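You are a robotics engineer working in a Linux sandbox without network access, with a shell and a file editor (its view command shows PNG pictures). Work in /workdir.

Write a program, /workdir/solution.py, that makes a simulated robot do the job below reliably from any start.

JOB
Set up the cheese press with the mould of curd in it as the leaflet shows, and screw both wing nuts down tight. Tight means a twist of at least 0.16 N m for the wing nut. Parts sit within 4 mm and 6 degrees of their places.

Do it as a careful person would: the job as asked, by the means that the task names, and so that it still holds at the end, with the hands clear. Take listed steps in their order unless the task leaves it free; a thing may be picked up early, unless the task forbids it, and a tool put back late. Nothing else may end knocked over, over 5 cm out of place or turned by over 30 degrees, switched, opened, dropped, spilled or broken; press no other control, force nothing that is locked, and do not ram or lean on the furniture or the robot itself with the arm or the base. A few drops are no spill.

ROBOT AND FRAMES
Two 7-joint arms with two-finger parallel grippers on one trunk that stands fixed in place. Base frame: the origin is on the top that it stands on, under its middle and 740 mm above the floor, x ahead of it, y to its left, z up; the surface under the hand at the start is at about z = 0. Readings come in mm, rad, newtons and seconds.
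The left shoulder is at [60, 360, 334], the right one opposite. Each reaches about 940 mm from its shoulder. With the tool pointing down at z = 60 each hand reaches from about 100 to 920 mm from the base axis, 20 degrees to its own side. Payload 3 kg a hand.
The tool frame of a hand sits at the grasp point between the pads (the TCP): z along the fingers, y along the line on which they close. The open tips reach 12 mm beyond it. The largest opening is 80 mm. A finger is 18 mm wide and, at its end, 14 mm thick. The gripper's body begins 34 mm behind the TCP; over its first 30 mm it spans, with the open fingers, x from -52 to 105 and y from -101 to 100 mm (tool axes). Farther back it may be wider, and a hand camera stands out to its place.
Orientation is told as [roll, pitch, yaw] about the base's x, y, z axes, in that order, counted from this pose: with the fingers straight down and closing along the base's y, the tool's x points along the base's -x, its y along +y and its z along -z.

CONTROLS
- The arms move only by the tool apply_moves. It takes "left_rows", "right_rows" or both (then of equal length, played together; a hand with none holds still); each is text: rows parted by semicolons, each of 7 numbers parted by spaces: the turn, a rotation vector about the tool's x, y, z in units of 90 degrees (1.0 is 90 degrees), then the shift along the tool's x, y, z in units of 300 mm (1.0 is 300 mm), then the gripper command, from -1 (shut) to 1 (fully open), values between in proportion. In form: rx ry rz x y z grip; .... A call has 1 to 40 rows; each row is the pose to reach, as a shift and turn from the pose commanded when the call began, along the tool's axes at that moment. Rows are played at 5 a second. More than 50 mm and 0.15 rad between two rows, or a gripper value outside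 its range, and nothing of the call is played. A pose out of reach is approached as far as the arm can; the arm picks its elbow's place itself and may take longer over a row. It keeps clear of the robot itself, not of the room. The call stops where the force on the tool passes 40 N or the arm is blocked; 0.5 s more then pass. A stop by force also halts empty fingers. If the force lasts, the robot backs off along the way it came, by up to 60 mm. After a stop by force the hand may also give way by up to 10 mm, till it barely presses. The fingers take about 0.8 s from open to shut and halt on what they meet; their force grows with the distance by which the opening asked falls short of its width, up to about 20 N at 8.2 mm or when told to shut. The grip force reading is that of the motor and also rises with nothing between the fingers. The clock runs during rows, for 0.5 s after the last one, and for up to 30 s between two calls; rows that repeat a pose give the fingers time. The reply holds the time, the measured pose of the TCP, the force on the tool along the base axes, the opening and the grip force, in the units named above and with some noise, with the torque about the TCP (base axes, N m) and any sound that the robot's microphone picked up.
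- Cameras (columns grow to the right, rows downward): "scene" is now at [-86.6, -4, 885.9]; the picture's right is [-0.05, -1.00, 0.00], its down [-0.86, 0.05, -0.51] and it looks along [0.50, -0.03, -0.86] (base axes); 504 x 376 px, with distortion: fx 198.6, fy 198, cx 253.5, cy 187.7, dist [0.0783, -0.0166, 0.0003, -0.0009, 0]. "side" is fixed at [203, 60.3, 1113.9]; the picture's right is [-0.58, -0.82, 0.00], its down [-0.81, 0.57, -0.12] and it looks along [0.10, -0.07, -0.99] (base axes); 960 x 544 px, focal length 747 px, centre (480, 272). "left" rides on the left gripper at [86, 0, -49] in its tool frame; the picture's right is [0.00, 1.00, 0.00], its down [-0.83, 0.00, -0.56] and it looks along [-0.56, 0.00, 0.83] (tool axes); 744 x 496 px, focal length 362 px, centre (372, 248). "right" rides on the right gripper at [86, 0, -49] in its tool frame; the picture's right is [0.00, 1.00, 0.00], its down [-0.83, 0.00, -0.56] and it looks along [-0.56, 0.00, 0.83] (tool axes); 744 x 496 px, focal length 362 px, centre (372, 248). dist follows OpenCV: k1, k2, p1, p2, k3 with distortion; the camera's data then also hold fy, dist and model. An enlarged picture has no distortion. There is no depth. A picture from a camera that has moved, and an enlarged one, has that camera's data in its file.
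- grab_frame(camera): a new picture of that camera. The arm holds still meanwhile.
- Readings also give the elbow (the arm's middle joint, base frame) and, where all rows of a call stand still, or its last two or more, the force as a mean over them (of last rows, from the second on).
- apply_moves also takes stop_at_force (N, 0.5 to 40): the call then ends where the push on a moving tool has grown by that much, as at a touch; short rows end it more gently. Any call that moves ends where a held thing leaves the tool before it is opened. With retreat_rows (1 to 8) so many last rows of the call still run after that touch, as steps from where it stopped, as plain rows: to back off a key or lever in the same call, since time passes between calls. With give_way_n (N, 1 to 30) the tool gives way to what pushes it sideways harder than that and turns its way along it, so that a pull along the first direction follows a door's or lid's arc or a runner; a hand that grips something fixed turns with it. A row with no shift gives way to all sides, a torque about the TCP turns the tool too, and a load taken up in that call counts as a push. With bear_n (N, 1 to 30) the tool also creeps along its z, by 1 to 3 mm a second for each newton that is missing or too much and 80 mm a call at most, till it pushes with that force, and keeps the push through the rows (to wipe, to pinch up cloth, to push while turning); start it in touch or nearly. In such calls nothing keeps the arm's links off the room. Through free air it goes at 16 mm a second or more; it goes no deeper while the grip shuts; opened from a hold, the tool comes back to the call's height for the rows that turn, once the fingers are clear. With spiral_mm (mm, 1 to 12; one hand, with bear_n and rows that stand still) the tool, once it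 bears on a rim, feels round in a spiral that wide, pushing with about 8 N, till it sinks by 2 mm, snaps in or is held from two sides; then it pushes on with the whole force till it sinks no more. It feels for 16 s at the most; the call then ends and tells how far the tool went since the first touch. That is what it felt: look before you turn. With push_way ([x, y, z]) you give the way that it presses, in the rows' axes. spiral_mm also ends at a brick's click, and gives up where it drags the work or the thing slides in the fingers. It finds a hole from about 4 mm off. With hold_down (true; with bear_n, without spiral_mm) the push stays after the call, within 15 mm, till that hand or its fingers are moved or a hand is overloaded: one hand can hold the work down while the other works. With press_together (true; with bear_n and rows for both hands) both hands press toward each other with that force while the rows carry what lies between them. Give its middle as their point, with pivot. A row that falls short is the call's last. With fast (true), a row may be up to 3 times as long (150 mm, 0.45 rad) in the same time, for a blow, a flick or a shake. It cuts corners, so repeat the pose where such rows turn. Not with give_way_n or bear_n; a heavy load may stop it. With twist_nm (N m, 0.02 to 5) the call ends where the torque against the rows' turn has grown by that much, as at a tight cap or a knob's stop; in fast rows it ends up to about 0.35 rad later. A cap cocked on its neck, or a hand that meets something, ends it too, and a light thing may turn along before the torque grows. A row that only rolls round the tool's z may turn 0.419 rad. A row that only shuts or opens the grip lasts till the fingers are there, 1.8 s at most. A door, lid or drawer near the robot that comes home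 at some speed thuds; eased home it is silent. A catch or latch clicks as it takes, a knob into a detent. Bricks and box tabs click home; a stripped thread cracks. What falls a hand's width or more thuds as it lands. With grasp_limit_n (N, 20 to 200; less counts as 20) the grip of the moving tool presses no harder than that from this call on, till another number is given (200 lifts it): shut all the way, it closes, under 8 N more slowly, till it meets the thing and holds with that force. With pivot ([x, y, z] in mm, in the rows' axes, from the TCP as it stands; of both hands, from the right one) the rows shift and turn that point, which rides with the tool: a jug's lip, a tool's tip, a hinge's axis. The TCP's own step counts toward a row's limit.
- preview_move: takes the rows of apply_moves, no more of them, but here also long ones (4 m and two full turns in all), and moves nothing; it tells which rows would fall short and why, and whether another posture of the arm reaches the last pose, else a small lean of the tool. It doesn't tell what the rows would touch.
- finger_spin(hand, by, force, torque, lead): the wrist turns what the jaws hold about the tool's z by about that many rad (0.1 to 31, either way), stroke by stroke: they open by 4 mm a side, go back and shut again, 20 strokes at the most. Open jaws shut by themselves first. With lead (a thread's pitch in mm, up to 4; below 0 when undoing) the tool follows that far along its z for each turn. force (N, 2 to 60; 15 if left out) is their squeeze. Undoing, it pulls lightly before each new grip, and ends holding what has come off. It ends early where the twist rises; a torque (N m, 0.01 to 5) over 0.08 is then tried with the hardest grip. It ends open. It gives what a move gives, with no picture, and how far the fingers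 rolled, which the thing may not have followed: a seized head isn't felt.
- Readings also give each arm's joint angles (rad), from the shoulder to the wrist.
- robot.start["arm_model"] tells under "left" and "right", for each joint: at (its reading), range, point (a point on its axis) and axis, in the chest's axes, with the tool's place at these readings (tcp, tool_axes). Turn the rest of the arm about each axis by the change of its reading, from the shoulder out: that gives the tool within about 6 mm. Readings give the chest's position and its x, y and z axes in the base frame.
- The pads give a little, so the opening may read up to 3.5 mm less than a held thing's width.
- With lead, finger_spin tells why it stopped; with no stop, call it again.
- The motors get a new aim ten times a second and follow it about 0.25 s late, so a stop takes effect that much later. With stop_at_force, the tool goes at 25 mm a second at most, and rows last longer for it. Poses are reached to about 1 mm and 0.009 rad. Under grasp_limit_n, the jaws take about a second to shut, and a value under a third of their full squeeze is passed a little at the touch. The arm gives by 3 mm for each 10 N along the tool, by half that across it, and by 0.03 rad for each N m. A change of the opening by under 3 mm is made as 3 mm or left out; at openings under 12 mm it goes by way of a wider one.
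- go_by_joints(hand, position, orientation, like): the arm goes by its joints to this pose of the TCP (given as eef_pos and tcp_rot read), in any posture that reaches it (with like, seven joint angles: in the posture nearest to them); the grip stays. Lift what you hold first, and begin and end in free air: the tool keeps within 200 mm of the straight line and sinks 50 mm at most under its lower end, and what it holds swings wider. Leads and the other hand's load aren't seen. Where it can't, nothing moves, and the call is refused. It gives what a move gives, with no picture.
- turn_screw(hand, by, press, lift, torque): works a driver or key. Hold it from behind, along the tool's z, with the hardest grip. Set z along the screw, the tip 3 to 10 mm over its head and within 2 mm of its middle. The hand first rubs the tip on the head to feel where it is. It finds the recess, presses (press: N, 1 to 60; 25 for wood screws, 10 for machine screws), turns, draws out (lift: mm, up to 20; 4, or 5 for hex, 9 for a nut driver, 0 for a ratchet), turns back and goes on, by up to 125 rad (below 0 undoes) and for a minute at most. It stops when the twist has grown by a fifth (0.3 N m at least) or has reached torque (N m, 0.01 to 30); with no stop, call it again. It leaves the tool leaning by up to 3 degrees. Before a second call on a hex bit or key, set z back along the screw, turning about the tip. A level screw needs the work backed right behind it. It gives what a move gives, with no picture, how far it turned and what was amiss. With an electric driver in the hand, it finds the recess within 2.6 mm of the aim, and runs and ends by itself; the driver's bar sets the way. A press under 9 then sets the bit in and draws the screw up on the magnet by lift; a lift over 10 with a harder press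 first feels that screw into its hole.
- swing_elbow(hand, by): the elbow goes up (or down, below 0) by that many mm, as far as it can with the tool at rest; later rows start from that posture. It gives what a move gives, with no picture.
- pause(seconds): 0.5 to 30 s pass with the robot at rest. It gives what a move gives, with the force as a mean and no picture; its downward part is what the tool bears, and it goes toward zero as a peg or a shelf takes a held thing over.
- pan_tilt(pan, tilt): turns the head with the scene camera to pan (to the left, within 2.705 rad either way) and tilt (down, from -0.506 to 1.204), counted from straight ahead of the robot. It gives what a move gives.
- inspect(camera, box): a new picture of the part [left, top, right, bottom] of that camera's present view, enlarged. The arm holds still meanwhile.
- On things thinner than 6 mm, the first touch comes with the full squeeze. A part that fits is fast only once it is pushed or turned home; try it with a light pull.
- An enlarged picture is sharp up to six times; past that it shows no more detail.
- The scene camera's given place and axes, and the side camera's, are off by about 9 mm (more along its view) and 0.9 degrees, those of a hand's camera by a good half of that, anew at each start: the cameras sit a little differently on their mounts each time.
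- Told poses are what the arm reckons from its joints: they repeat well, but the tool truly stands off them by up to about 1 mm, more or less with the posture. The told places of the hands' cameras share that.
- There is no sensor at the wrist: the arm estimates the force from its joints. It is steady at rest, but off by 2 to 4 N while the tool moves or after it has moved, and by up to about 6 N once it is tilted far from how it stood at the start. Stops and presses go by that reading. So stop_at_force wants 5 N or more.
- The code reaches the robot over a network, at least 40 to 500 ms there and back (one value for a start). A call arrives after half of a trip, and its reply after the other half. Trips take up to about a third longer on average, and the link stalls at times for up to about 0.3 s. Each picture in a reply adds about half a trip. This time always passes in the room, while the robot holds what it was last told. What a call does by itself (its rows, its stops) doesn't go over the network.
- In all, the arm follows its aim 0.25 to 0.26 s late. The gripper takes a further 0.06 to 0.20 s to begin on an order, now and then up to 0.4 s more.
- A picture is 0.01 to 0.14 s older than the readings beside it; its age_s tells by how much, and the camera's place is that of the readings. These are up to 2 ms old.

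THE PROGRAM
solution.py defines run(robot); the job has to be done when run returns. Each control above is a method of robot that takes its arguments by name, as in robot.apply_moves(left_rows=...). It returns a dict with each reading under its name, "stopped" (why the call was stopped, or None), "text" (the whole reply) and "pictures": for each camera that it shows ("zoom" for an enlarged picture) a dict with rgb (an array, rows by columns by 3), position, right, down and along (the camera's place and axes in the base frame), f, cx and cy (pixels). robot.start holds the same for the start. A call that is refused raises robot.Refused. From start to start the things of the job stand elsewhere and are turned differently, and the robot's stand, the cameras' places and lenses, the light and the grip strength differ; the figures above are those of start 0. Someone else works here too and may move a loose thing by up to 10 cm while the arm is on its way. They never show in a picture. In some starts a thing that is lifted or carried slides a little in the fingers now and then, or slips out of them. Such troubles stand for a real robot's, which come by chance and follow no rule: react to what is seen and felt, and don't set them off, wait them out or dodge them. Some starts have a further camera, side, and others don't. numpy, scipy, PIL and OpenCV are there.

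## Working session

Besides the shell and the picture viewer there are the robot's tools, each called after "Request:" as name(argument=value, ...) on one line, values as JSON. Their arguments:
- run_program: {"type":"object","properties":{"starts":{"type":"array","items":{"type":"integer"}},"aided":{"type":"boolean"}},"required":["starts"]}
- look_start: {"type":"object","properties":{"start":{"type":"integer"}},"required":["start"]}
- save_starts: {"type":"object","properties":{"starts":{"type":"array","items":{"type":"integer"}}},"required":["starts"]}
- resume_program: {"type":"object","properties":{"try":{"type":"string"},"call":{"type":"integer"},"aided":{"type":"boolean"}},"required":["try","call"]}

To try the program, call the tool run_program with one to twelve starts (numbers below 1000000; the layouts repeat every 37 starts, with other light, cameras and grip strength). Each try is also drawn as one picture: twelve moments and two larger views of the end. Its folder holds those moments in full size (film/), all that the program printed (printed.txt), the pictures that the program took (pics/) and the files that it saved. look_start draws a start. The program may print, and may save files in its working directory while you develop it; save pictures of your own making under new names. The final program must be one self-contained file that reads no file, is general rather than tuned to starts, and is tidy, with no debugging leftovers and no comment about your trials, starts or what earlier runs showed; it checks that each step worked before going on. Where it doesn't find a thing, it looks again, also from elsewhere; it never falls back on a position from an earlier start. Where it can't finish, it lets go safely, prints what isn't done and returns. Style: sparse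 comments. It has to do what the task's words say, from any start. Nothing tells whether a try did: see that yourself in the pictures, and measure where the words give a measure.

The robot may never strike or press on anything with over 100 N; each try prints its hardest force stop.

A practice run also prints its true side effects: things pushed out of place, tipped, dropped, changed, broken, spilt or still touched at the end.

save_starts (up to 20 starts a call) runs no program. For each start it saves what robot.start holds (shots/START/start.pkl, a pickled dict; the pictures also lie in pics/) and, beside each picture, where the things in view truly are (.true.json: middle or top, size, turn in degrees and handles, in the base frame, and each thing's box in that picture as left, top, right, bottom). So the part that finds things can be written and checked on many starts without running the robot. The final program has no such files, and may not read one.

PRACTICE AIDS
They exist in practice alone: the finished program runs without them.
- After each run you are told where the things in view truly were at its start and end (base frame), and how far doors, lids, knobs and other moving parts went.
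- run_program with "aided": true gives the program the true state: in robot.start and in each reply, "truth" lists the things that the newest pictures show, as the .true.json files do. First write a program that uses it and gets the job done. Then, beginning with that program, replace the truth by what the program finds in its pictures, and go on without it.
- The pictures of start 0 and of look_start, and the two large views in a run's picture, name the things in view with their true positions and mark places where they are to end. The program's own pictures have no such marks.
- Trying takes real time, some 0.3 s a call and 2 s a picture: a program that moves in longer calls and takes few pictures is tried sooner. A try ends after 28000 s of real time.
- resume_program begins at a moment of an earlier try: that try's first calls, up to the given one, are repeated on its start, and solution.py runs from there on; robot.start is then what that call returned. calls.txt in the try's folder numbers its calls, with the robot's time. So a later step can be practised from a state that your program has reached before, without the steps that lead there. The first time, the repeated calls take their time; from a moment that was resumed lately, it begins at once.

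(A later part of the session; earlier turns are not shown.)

View /workdir/v/scenes0.png

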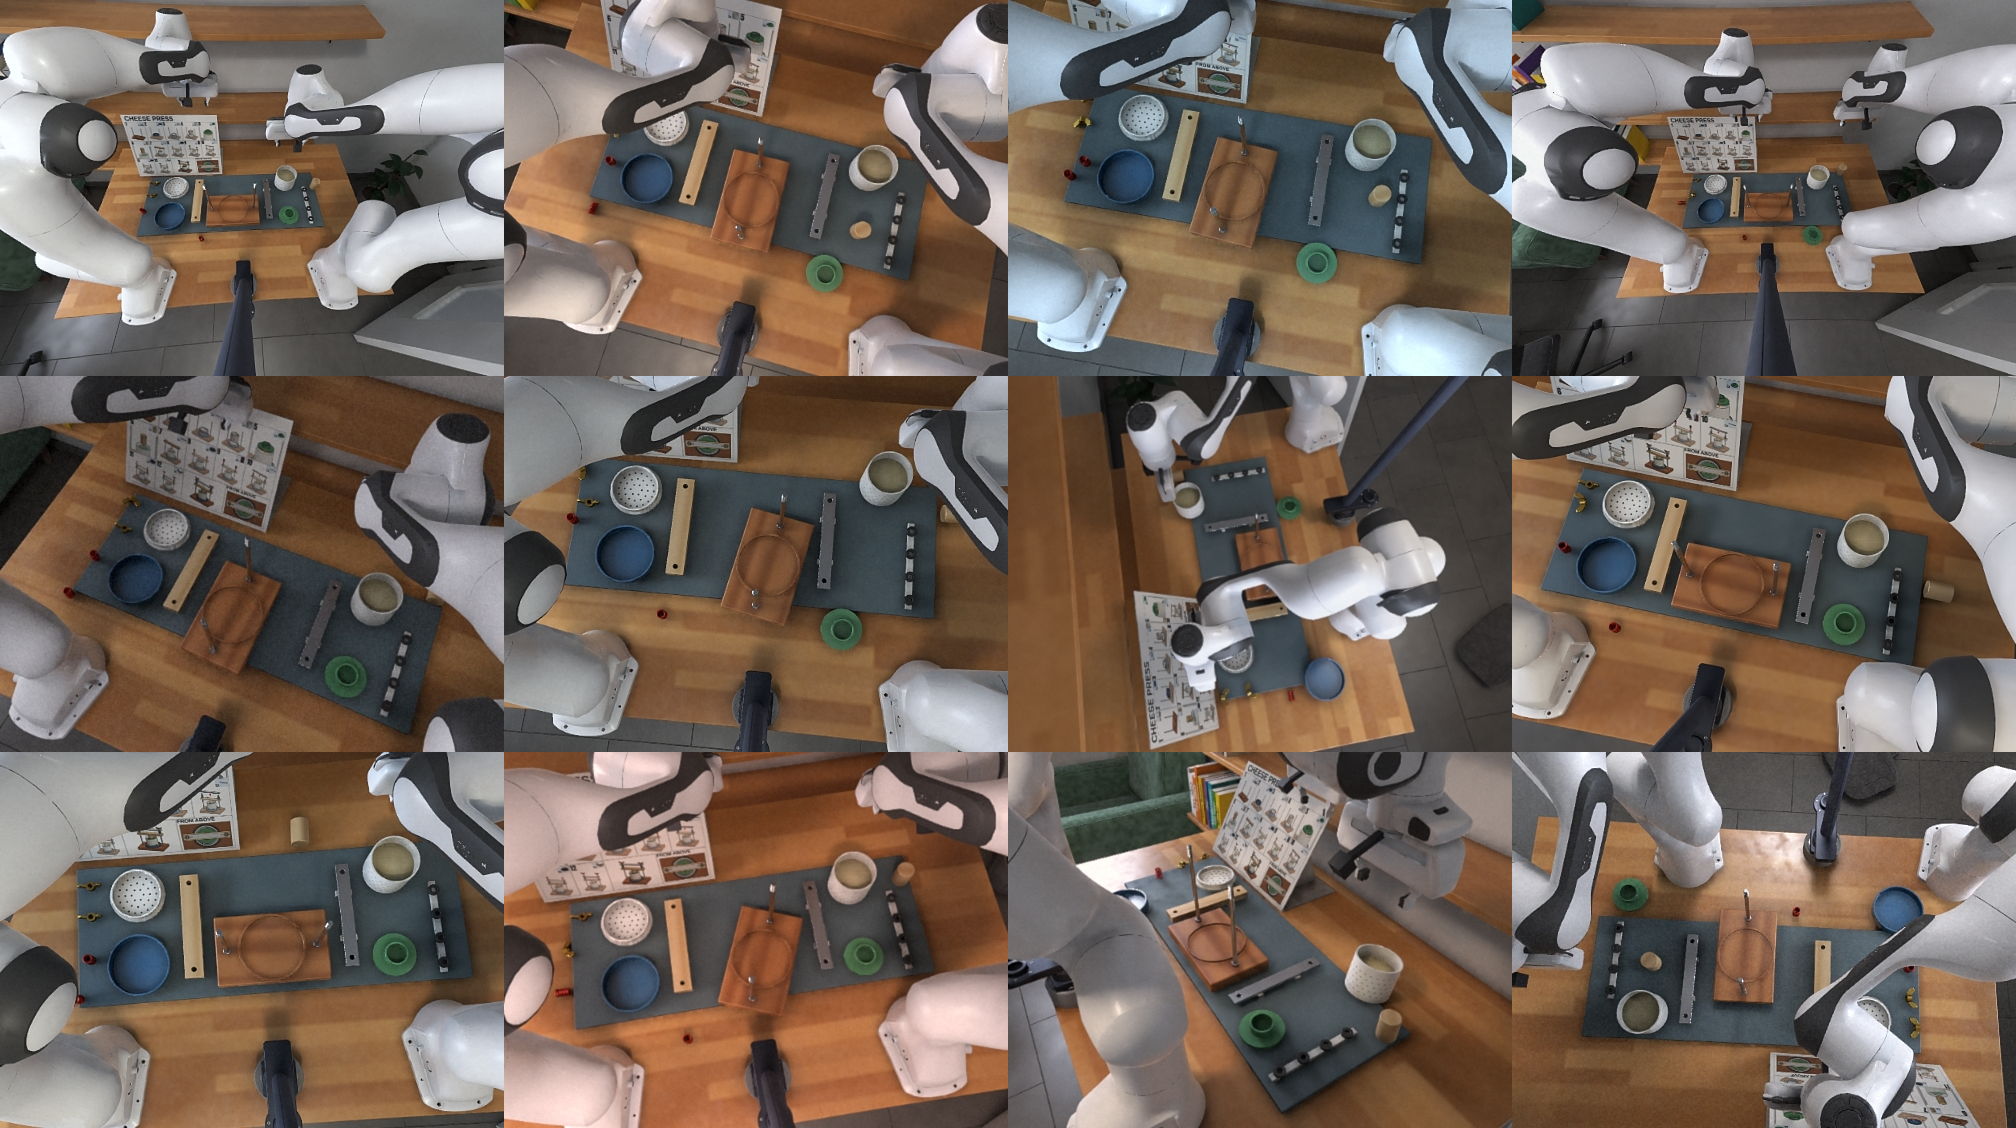

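```bash
cd /workdir; cat > lsstarts.py <<'E'
import pickle, json, glob, sys
from collections import defaultdict
by=defaultdict(list)
for s in range(37):
    d=pickle.load(open(f'shots/{s}/start.pkl','rb'))
    T={}
    for f in glob.glob(f'shots/{s}/pics/*.true.json'):
        for t in json.load(open(f))['things']:
            T[(t['name'],tuple(t['centre']))]=t
    print('==',s,list(d['pictures']), d['left_eef_pos'],d['right_eef_pos'],d['chest position'], d.get('head pan, tilt'), d['pictures']['scene']['position'],d['pictures']['scene']['f'],d['pictures']['left']['f'],d['pictures']['left']['rgb'].shape,d['pictures']['left'].get('dist'), len(T))
    for k in sorted(T):
        t=T[k]; by[t['name']].append((s,t))
for n in sys.argv[1:]:
  for k in by:
    if n in k:
        print(k)
        for s,t in by[k]: print('  ',s,[int(x) for x in t['centre']],[int(x) for x in t['size']],int(t['yaw']),t['tilt'],t['foot_top_z'])
E
python3 lsstarts.py frame pusher spring
```

```text
== 0 ['scene', 'right', 'left', 'side'] [654.8, 174.1, 359.6] [476.7, -205.8, 300.1] [-0.1, -0.1, 334.0] [-0.054, 1.042] [-86.6  -4.  885.9] 198.6 361.7 (496, 744, 3) None 16
== 1 ['scene', 'right', 'left', 'side'] [535.8, 212.7, 267.5] [543.0, -229.4, 298.1] [-0.0, -0.1, 334.1] None [ 1.560e+02 -3.000e-01  1.084e+03] 413.2 361.7 (496, 744, 3) None 16
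== 2 ['scene', 'right', 'left', 'side'] [521.8, 150.2, 343.0] [496.3, -268.0, 368.5] [-0.2, -0.1, 334.1] None [  50.3  -41.5 1085.4] 467.6 361.7 (496, 744, 3) None 16
== 3 ['scene', 'right', 'left', 'side'] [527.0, 74.3, 357.7] [549.9, -391.5, 300.2] [0.2, -0.0, 334.1] [0.003, 1.08] [-8.960e+01  3.000e-01  8.831e+02] 183.2 361.7 (496, 744, 3) None 16
== 4 ['scene', 'right', 'left', 'side'] [567.1, 235.6, 354.5] [520.5, -205.9, 277.7] [0.1, 0.2, 333.9] None [ -10.5 -128.7 1061.5] 458.9 361.7 (496, 744, 3) None 16
== 5 ['scene', 'right', 'left', 'side'] [593.9, 147.9, 277.9] [483.0, -295.9, 316.1] [-0.0, -0.1, 334.1] None [8.8100e+01 1.0000e+00 1.1422e+03] 498.0 361.7 (496, 744, 3) None 16
== 6 ['scene', 'right', 'left', 'side'] [532.3, 426.4, 282.8] [553.5, -85.3, 332.6] [0.0, -0.2, 334.0] None [ 403.4  542.5 1450. ] 433.0 361.7 (496, 744, 3) None 16
== 7 ['scene', 'right', 'left', 'side'] [491.8, 162.9, 322.6] [506.6, -317.1, 364.1] [0.1, 0.1, 334.0] None [ -16.  -108.4 1115.5] 498.0 361.7 (496, 744, 3) None 16
== 8 ['scene', 'right', 'left', 'side'] [584.4, 60.2, 344.5] [452.8, -263.1, 330.7] [0.0, -0.1, 334.0] None [  97.5   21.3 1075.7] 498.0 361.7 (496, 744, 3) None 16
== 9 ['scene', 'right', 'left', 'side'] [550.2, 102.0, 273.4] [473.6, -345.0, 271.2] [-0.0, -0.2, 334.0] None [  -5.5   31.7 1066.1] 461.6 361.7 (496, 744, 3) None 16
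== 10 ['scene', 'right', 'left', 'side'] [656.1, 24.0, 275.2] [456.4, -398.7, 341.5] [-0.0, -0.0, 334.1] None [  22.  -754.9  693.6] 417.4 361.7 (496, 744, 3) None 16
== 11 ['scene', 'right', 'left', 'side'] [611.0, -28.6, 272.3] [399.6, -556.2, 327.5] [-0.2, -0.0, 334.0] None [ 508.  -145.  1138.6] 434.1 361.7 (496, 744, 3) None 16
== 12 ['scene', 'right', 'left', 'side'] [484.8, -12.6, 332.6] [465.5, -498.0, 329.8] [0.1, 0.0, 333.9] None [  83.7 -194.2 1115.9] 479.4 361.7 (496, 744, 3) None 16
== 13 ['scene', 'right', 'left', 'side'] [637.6, 3.6, 285.4] [694.5, -359.5, 284.8] [-0.1, 0.2, 333.9] None [ 149.8    0.  1111.8] 406.7 361.7 (496, 744, 3) None 16
== 14 ['scene', 'right', 'left', 'side'] [621.8, 260.8, 302.1] [556.2, -216.8, 373.2] [0.0, -0.0, 333.9] None [ 232.7    5.8 1118.5] 415.6 361.7 (496, 744, 3) None 16
== 15 ['scene', 'right', 'left', 'side'] [542.8, 135.7, 270.4] [598.1, -318.4, 342.2] [0.0, -0.2, 334.1] None [ -38.7 -105.3 1094.5] 478.3 361.7 (496, 744, 3) None 16
== 16 ['scene', 'right', 'left', 'side'] [555.9, 238.6, 345.4] [503.8, -247.7, 359.4] [-0.1, -0.1, 334.2] None [ 110.6  -70.1 1129.4] 498.0 361.7 (496, 744, 3) None 16
== 17 ['scene', 'right', 'left', 'side'] [492.5, 365.3, 345.8] [651.1, -162.9, 320.4] [-0.2, -0.1, 333.9] None [ 315.5  405.5 1459.9] 428.6 361.7 (496, 744, 3) None 16
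== 18 ['scene', 'right', 'left', 'side'] [484.7, 179.8, 336.2] [474.9, -228.5, 316.1] [0.1, -0.1, 334.0] None [ 560.  -469.4  975.3] 373.5 361.7 (496, 744, 3) None 16
== 19 ['scene', 'right', 'left', 'side'] [561.3, 73.2, 297.3] [451.1, -384.2, 308.6] [-0.0, -0.0, 334.1] [-0.059, 1.075] [-89.2  -4.2 883.6] 229.6 361.7 (496, 744, 3) None 16
== 20 ['scene', 'right', 'left', 'side'] [638.4, 166.7, 281.9] [585.1, -229.7, 316.7] [0.0, -0.1, 334.1] None [  41.3  -87.4 1037.5] 463.1 361.7 (496, 744, 3) None 16
== 21 ['scene', 'right', 'left', 'side'] [623.3, 159.9, 332.1] [508.3, -400.7, 364.2] [-0.0, 0.0, 334.0] None [  43.1 -154.  1053.2] 420.8 361.7 (496, 744, 3) None 16
== 22 ['scene', 'right', 'left', 'side'] [541.3, 390.7, 338.3] [565.7, -147.0, 297.0] [0.1, 0.2, 333.9] None [ 547.5 -736.3  386.1] 425.6 361.7 (496, 744, 3) None 16
== 23 ['scene', 'right', 'left', 'side'] [614.9, 9.2, 362.0] [479.9, -477.9, 273.9] [-0.1, -0.0, 334.0] None [  50.2  -47.3 1086.6] 472.6 361.7 (496, 744, 3) None 16
== 24 ['scene', 'right', 'left', 'side'] [572.7, 62.0, 342.5] [480.0, -309.4, 336.9] [-0.0, -0.1, 334.0] None [   4.3  -79.2 1101.4] 498.0 361.7 (496, 744, 3) None 16
== 25 ['scene', 'right', 'left', 'side'] [661.7, 151.5, 353.1] [538.6, -292.3, 343.5] [0.0, 0.0, 333.9] None [   8.6  -39.6 1060.4] 415.6 361.7 (496, 744, 3) None 16
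== 26 ['scene', 'right', 'left', 'side'] [481.1, 63.4, 362.0] [694.9, -360.5, 241.5] [0.2, -0.1, 334.0] None [ 721.8  -38.1 1072. ] 432.7 361.7 (496, 744, 3) None 16
== 27 ['scene', 'right', 'left', 'side'] [519.2, 426.2, 285.2] [513.5, -155.6, 311.3] [-0.0, -0.0, 333.9] None [ -39.   -54.3 1077.5] 412.2 361.7 (496, 744, 3) None 16
== 28 ['scene', 'right', 'left', 'side'] [491.3, 307.0, 335.8] [628.4, -97.7, 314.7] [0.1, 0.1, 333.9] None [ 10.5 700.7 878. ] 456.4 361.7 (496, 744, 3) None 16
== 29 ['scene', 'right', 'left', 'side'] [528.6, 179.2, 281.3] [503.0, -246.1, 277.2] [-0.0, 0.2, 333.8] [-0.01, 1.079] [-8.950e+01 -8.000e-01  8.832e+02] 197.7 361.7 (496, 744, 3) None 16
== 30 ['scene', 'right', 'left', 'side'] [620.2, 102.4, 355.9] [694.4, -359.7, 240.6] [-0.1, 0.2, 333.9] None [  11.8  -39.5 1050. ] 446.1 361.7 (496, 744, 3) None 16
== 31 ['scene', 'right', 'left', 'side'] [471.1, 341.6, 301.4] [504.1, -105.0, 266.0] [-0.1, 0.0, 333.9] None [-14.3 734.  803.6] 379.6 361.7 (496, 744, 3) None 16
== 32 ['scene', 'right', 'left', 'side'] [558.2, -45.1, 358.1] [444.1, -442.0, 310.3] [-0.0, 0.1, 333.9] None [  37.   -18.4 1120.2] 446.9 361.7 (496, 744, 3) None 16
== 33 ['scene', 'right', 'left', 'side'] [552.9, 71.8, 311.7] [600.5, -326.2, 280.9] [0.0, -0.0, 334.0] None [ 148.6  -80.9 1116.6] 455.7 361.7 (496, 744, 3) None 16
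== 34 ['scene', 'right', 'left', 'side'] [590.7, 90.9, 274.2] [452.6, -329.2, 329.4] [0.1, 0.0, 333.9] None [ -35.8 -716.7  794. ] 458.0 361.7 (496, 744, 3) None 16
== 35 ['scene', 'right', 'left', 'side'] [577.3, 183.1, 285.2] [590.0, -225.3, 308.7] [-0.0, 0.1, 333.8] None [ -19.8  -31.9 1074.7] 498.0 361.7 (496, 744, 3) None 16
== 36 ['scene', 'right', 'left', 'side'] [620.1, -104.0, 264.3] [447.9, -506.5, 373.7] [0.1, -0.0, 334.1] None [ 526.6 -149.9 1099. ] 406.1 361.7 (496, 744, 3) None 16
cheese press frame
   0 [318, 40, 135] [240, 150, 245] -90 0 [12.0, 257.0]
   1 [318, 53, 135] [240, 150, 245] 1 0 [12.0, 257.0]
   2 [313, 67, 135] [240, 150, 245] -5 0 [12.0, 257.0]
   3 [268, -10, 135] [240, 150, 245] -90 0 [12.0, 257.0]
   4 [304, 72, 133] [240, 150, 245] 178 1 [8.0, 258.0]
   5 [307, 1, 135] [240, 150, 245] -11 0 [12.0, 257.0]
   6 [318, 140, 135] [240, 150, 245] -90 0 [12.0, 257.0]
   7 [260, 5, 135] [240, 150, 245] -91 0 [12.0, 257.0]
   8 [266, -8, 135] [240, 150, 245] -90 0 [12.0, 257.0]
   9 [262, -30, 135] [240, 150, 245] -22 0 [12.0, 257.0]
   10 [318, -60, 135] [240, 150, 245] -90 0 [12.0, 257.0]
   11 [313, -188, 133] [240, 150, 245] 0 1 [9.0, 257.0]
   12 [268, -110, 135] [240, 150, 245] -90 0 [12.0, 257.0]
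   13 [318, -110, 135] [240, 150, 245] -90 0 [12.0, 257.0]
   14 [318, 40, 135] [240, 150, 245] -90 0 [12.0, 257.0]
   15 [318, -10, 135] [240, 150, 245] -90 0 [12.0, 257.0]
   16 [318, 40, 135] [240, 150, 245] -90 0 [12.0, 257.0]
   17 [305, 135, 135] [240, 150, 245] -90 0 [12.0, 257.0]
   18 [314, 31, 135] [240, 150, 245] -90 0 [12.0, 257.0]
   19 [303, -19, 133] [240, 150, 245] 9 1 [8.0, 258.0]
   20 [318, 40, 135] [240, 150, 245] -90 0 [12.0, 257.0]
   21 [318, -60, 135] [240, 150, 245] -90 0 [12.0, 257.0]
   22 [318, 140, 135] [240, 150, 245] -90 0 [12.0, 257.0]
   23 [268, -60, 135] [240, 150, 245] -90 0 [12.0, 257.0]
   24 [310, -37, 135] [240, 150, 245] 171 0 [12.0, 257.0]
   25 [268, -10, 135] [240, 150, 245] -90 0 [12.0, 257.0]
   26 [262, -29, 135] [240, 150, 245] -90 0 [12.0, 257.0]
   27 [318, 140, 135] [240, 150, 245] -90 0 [12.0, 257.0]
   28 [318, 140, 135] [240, 150, 245] -90 0 [12.0, 257.0]
   29 [318, 40, 135] [240, 150, 245] -90 0 [12.0, 257.0]
   30 [318, -60, 135] [240, 150, 245] -90 0 [12.0, 257.0]
   31 [311, 126, 135] [240, 150, 245] -89 0 [12.0, 257.0]
   32 [269, -142, 135] [240, 150, 245] 13 0 [12.0, 257.0]
   33 [318, -10, 135] [240, 150, 245] -90 0 [12.0, 257.0]
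   34 [318, -60, 135] [240, 150, 245] -90 0 [12.0, 257.0]
   35 [318, 40, 135] [240, 150, 245] -90 0 [12.0, 257.0]
   36 [318, -160, 135] [240, 150, 245] -90 0 [12.0, 257.0]
pusher block
   0 [442, -374, 40] [40, 40, 55] 29 0 [12.0, 67.0]
   1 [313, -232, 40] [40, 40, 55] 168 0 [12.0, 67.0]
   2 [359, -265, 40] [40, 40, 55] -28 0 [12.0, 67.0]
   3 [477, -417, 40] [40, 40, 55] -179 0 [12.0, 67.0]
   4 [559, -355, 20] [40, 40, 55] 92 90 [-8.0, 47.0]
   5 [471, -418, 20] [40, 40, 55] 3 90 [-4.0, 43.0]
   6 [566, -254, 20] [40, 40, 55] -89 90 [-4.0, 43.0]
   7 [340, -450, 20] [40, 40, 55] -2 90 [-4.0, 43.0]
   8 [526, -92, 20] [40, 40, 55] 87 90 [-4.0, 43.0]
   9 [419, -406, 40] [40, 40, 55] -71 0 [12.0, 67.0]
   10 [488, -457, 40] [40, 40, 55] 86 0 [12.0, 67.0]
   11 [345, -424, 40] [40, 40, 55] -1 0 [12.0, 67.0]
   12 [318, -519, 40] [40, 40, 55] -177 0 [12.0, 67.0]
   13 [509, -559, 20] [40, 40, 55] -180 90 [-8.0, 47.0]
   14 [527, -369, 40] [40, 40, 55] 62 0 [12.0, 67.0]
   15 [570, -474, 20] [40, 40, 55] 38 90 [-8.0, 47.0]
   16 [312, -413, 20] [40, 40, 55] 1 90 [-4.0, 43.0]
   17 [503, -278, 40] [40, 40, 55] 172 0 [12.0, 67.0]
   18 [505, -371, 40] [40, 40, 55] -150 0 [12.0, 67.0]
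   19 [435, -519, 20] [40, 40, 55] -3 90 [-8.0, 47.0]
   20 [375, -256, 40] [40, 40, 55] 177 0 [12.0, 67.0]
   21 [519, -449, 40] [40, 40, 55] -4 0 [12.0, 67.0]
   22 [576, -245, 20] [40, 40, 55] 90 90 [-8.0, 48.0]
   23 [273, -479, 40] [40, 40, 55] -161 0 [12.0, 67.0]
   24 [514, -467, 20] [40, 40, 55] 174 90 [-8.0, 47.0]
   25 [529, -398, 20] [40, 40, 55] 90 90 [-4.0, 43.0]
   26 [354, -259, 40] [40, 40, 55] 12 0 [12.0, 67.0]
   27 [345, -309, 20] [40, 40, 55] -1 90 [-8.0, 47.0]
   28 [360, -140, 40] [40, 40, 55] 106 0 [12.0, 67.0]
   29 [473, -367, 40] [40, 40, 55] -63 0 [12.0, 67.0]
   30 [384, -479, 40] [40, 40, 55] 135 0 [12.0, 67.0]
   31 [513, -283, 40] [40, 40, 55] 127 0 [12.0, 67.0]
   32 [330, -576, 20] [40, 40, 55] 176 90 [-5.0, 45.0]
   33 [512, -425, 40] [40, 40, 55] -19 0 [12.0, 67.0]
   34 [574, -490, 20] [40, 40, 55] 85 90 [-7.0, 48.0]
   35 [531, -377, 40] [40, 40, 55] -128 0 [12.0, 67.0]
   36 [523, -547, 40] [40, 40, 55] -165 0 [12.0, 67.0]
pressure spring
   0 [194, 180, 16] [20, 19, 32] -24 0 [0.0, 32.0]
   0 [336, 449, 28] [20, 19, 32] -32 0 [12.0, 44.0]
   1 [197, 439, 10] [20, 19, 32] -94 90 [-3.0, 22.0]
   1 [325, 430, 28] [20, 19, 32] -90 0 [12.0, 44.0]
   2 [286, 455, 28] [20, 19, 32] 77 0 [12.0, 44.0]
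   2 [325, 430, 28] [20, 19, 32] -90 0 [12.0, 44.0]
   3 [120, 105, 16] [20, 19, 32] 19 0 [0.0, 32.0]
   3 [310, 440, 10] [20, 19, 32] -1 90 [-3.0, 22.0]
   4 [208, 462, 16] [20, 19, 32] 69 0 [0.0, 32.0]
   4 [315, 453, 28] [20, 19, 32] 123 0 [12.0, 44.0]
   5 [177, 228, 16] [20, 19, 32] 88 0 [0.0, 32.0]
   5 [376, 456, 28] [20, 19, 32] -72 0 [12.0, 44.0]
   6 [193, 282, 10] [20, 19, 32] -91 90 [0.0, 19.0]
   6 [309, 587, 10] [20, 19, 32] -1 90 [-3.0, 22.0]
   7 [119, 238, 16] [20, 19, 32] -82 0 [0.0, 32.0]
   7 [272, 395, 28] [20, 19, 32] -91 0 [12.0, 44.0]
   8 [189, 408, 28] [20, 19, 32] 19 0 [12.0, 44.0]
   8 [271, 382, 28] [20, 19, 32] -90 0 [12.0, 44.0]
   9 [111, 163, 16] [20, 19, 32] -164 0 [0.0, 32.0]
   9 [265, 433, 10] [20, 19, 32] 180 90 [-4.0, 23.0]
   10 [197, 43, 16] [20, 19, 32] -28 0 [0.0, 32.0]
   10 [325, 330, 28] [20, 19, 32] -90 0 [12.0, 44.0]
   11 [187, -62, 16] [20, 19, 32] -82 0 [0.0, 32.0]
   11 [325, 230, 28] [20, 19, 32] -90 0 [12.0, 44.0]
   12 [146, 198, 16] [20, 19, 32] 79 0 [0.0, 32.0]
   12 [275, 280, 28] [20, 19, 32] -90 0 [12.0, 44.0]
   13 [191, 315, 16] [20, 19, 32] -25 0 [0.0, 32.0]
   13 [325, 280, 28] [20, 19, 32] -90 0 [12.0, 44.0]
   14 [178, 331, 16] [20, 19, 32] 122 0 [0.0, 32.0]
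   14 [343, 487, 10] [20, 19, 32] 0 90 [0.0, 19.0]
   15 [184, 340, 16] [20, 19, 32] -124 0 [0.0, 32.0]
   15 [334, 403, 28] [20, 19, 32] 141 0 [12.0, 44.0]
   16 [177, 415, 16] [20, 19, 32] 126 0 [0.0, 32.0]
   16 [325, 430, 28] [20, 19, 32] -90 0 [12.0, 44.0]
   17 [177, 407, 16] [20, 19, 32] -54 0 [0.0, 32.0]
   17 [317, 389, 28] [20, 19, 32] -10 0 [12.0, 44.0]
   18 [179, 308, 16] [20, 19, 32] -122 0 [0.0, 32.0]
   18 [369, 444, 28] [20, 19, 32] 52 0 [12.0, 44.0]
   19 [182, 327, 16] [20, 19, 32] -9 0 [0.0, 32.0]
   19 [325, 330, 28] [20, 19, 32] -90 0 [12.0, 44.0]
   20 [182, 390, 16] [20, 19, 32] -2 0 [0.0, 32.0]
   20 [369, 487, 10] [20, 19, 32] -1 90 [-3.0, 22.0]
   21 [163, 219, 16] [20, 19, 32] 7 0 [0.0, 32.0]
   21 [325, 330, 28] [20, 19, 32] -90 0 [12.0, 44.0]
   22 [187, 409, 16] [20, 19, 32] 112 0 [0.0, 32.0]
   22 [373, 570, 16] [20, 19, 32] 7 0 [0.0, 32.0]
   23 [148, 279, 16] [20, 19, 32] -161 0 [0.0, 32.0]
   23 [314, 353, 28] [20, 19, 32] -66 0 [12.0, 44.0]
   24 [209, 135, 16] [20, 19, 32] 5 0 [0.0, 32.0]
   24 [366, 408, 28] [20, 19, 32] 147 0 [12.0, 44.0]
   25 [116, 191, 16] [20, 19, 32] 68 0 [0.0, 32.0]
   25 [267, 401, 28] [20, 19, 32] 153 0 [12.0, 44.0]
   26 [143, 428, 16] [20, 19, 32] -88 0 [0.0, 32.0]
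   26 [281, 372, 28] [20, 19, 32] 149 0 [12.0, 44.0]
   27 [198, 527, 16] [20, 19, 32] -17 0 [0.0, 32.0]
   27 [344, 544, 28] [20, 19, 32] 82 0 [12.0, 44.0]
   28 [272, 542, 28] [20, 19, 32] 101 0 [12.0, 44.0]
   28 [314, 551, 28] [20, 19, 32] 29 0 [12.0, 44.0]
   29 [166, 398, 16] [20, 19, 32] 59 0 [0.0, 32.0]
   29 [306, 449, 28] [20, 19, 32] -116 0 [12.0, 44.0]
   30 [172, 332, 16] [20, 19, 32] 148 0 [0.0, 32.0]
   30 [306, 339, 28] [20, 19, 32] 125 0 [12.0, 44.0]
   31 [182, 266, 16] [20, 19, 32] 46 0 [0.0, 32.0]
   31 [365, 530, 28] [20, 19, 32] -130 0 [12.0, 44.0]
   32 [159, 292, 16] [20, 19, 32] -30 0 [0.0, 32.0]
   32 [303, 336, 10] [20, 19, 32] 180 90 [-3.0, 22.0]
   33 [162, 280, 16] [20, 19, 32] 103 0 [0.0, 32.0]
   33 [325, 380, 28] [20, 19, 32] -90 0 [12.0, 44.0]
   34 [165, 239, 16] [20, 19, 32] 75 0 [0.0, 32.0]
   34 [466, 343, 28] [20, 19, 32] -4 0 [12.0, 44.0]
   35 [198, 141, 16] [20, 19, 32] -18 0 [0.0, 32.0]
   35 [368, 439, 28] [20, 19, 32] 11 0 [12.0, 44.0]
   36 [202, -40, 16] [20, 19, 32] 147 0 [0.0, 32.0]
   36 [371, 250, 28] [20, 19, 32] -58 0 [12.0, 44.0]
```

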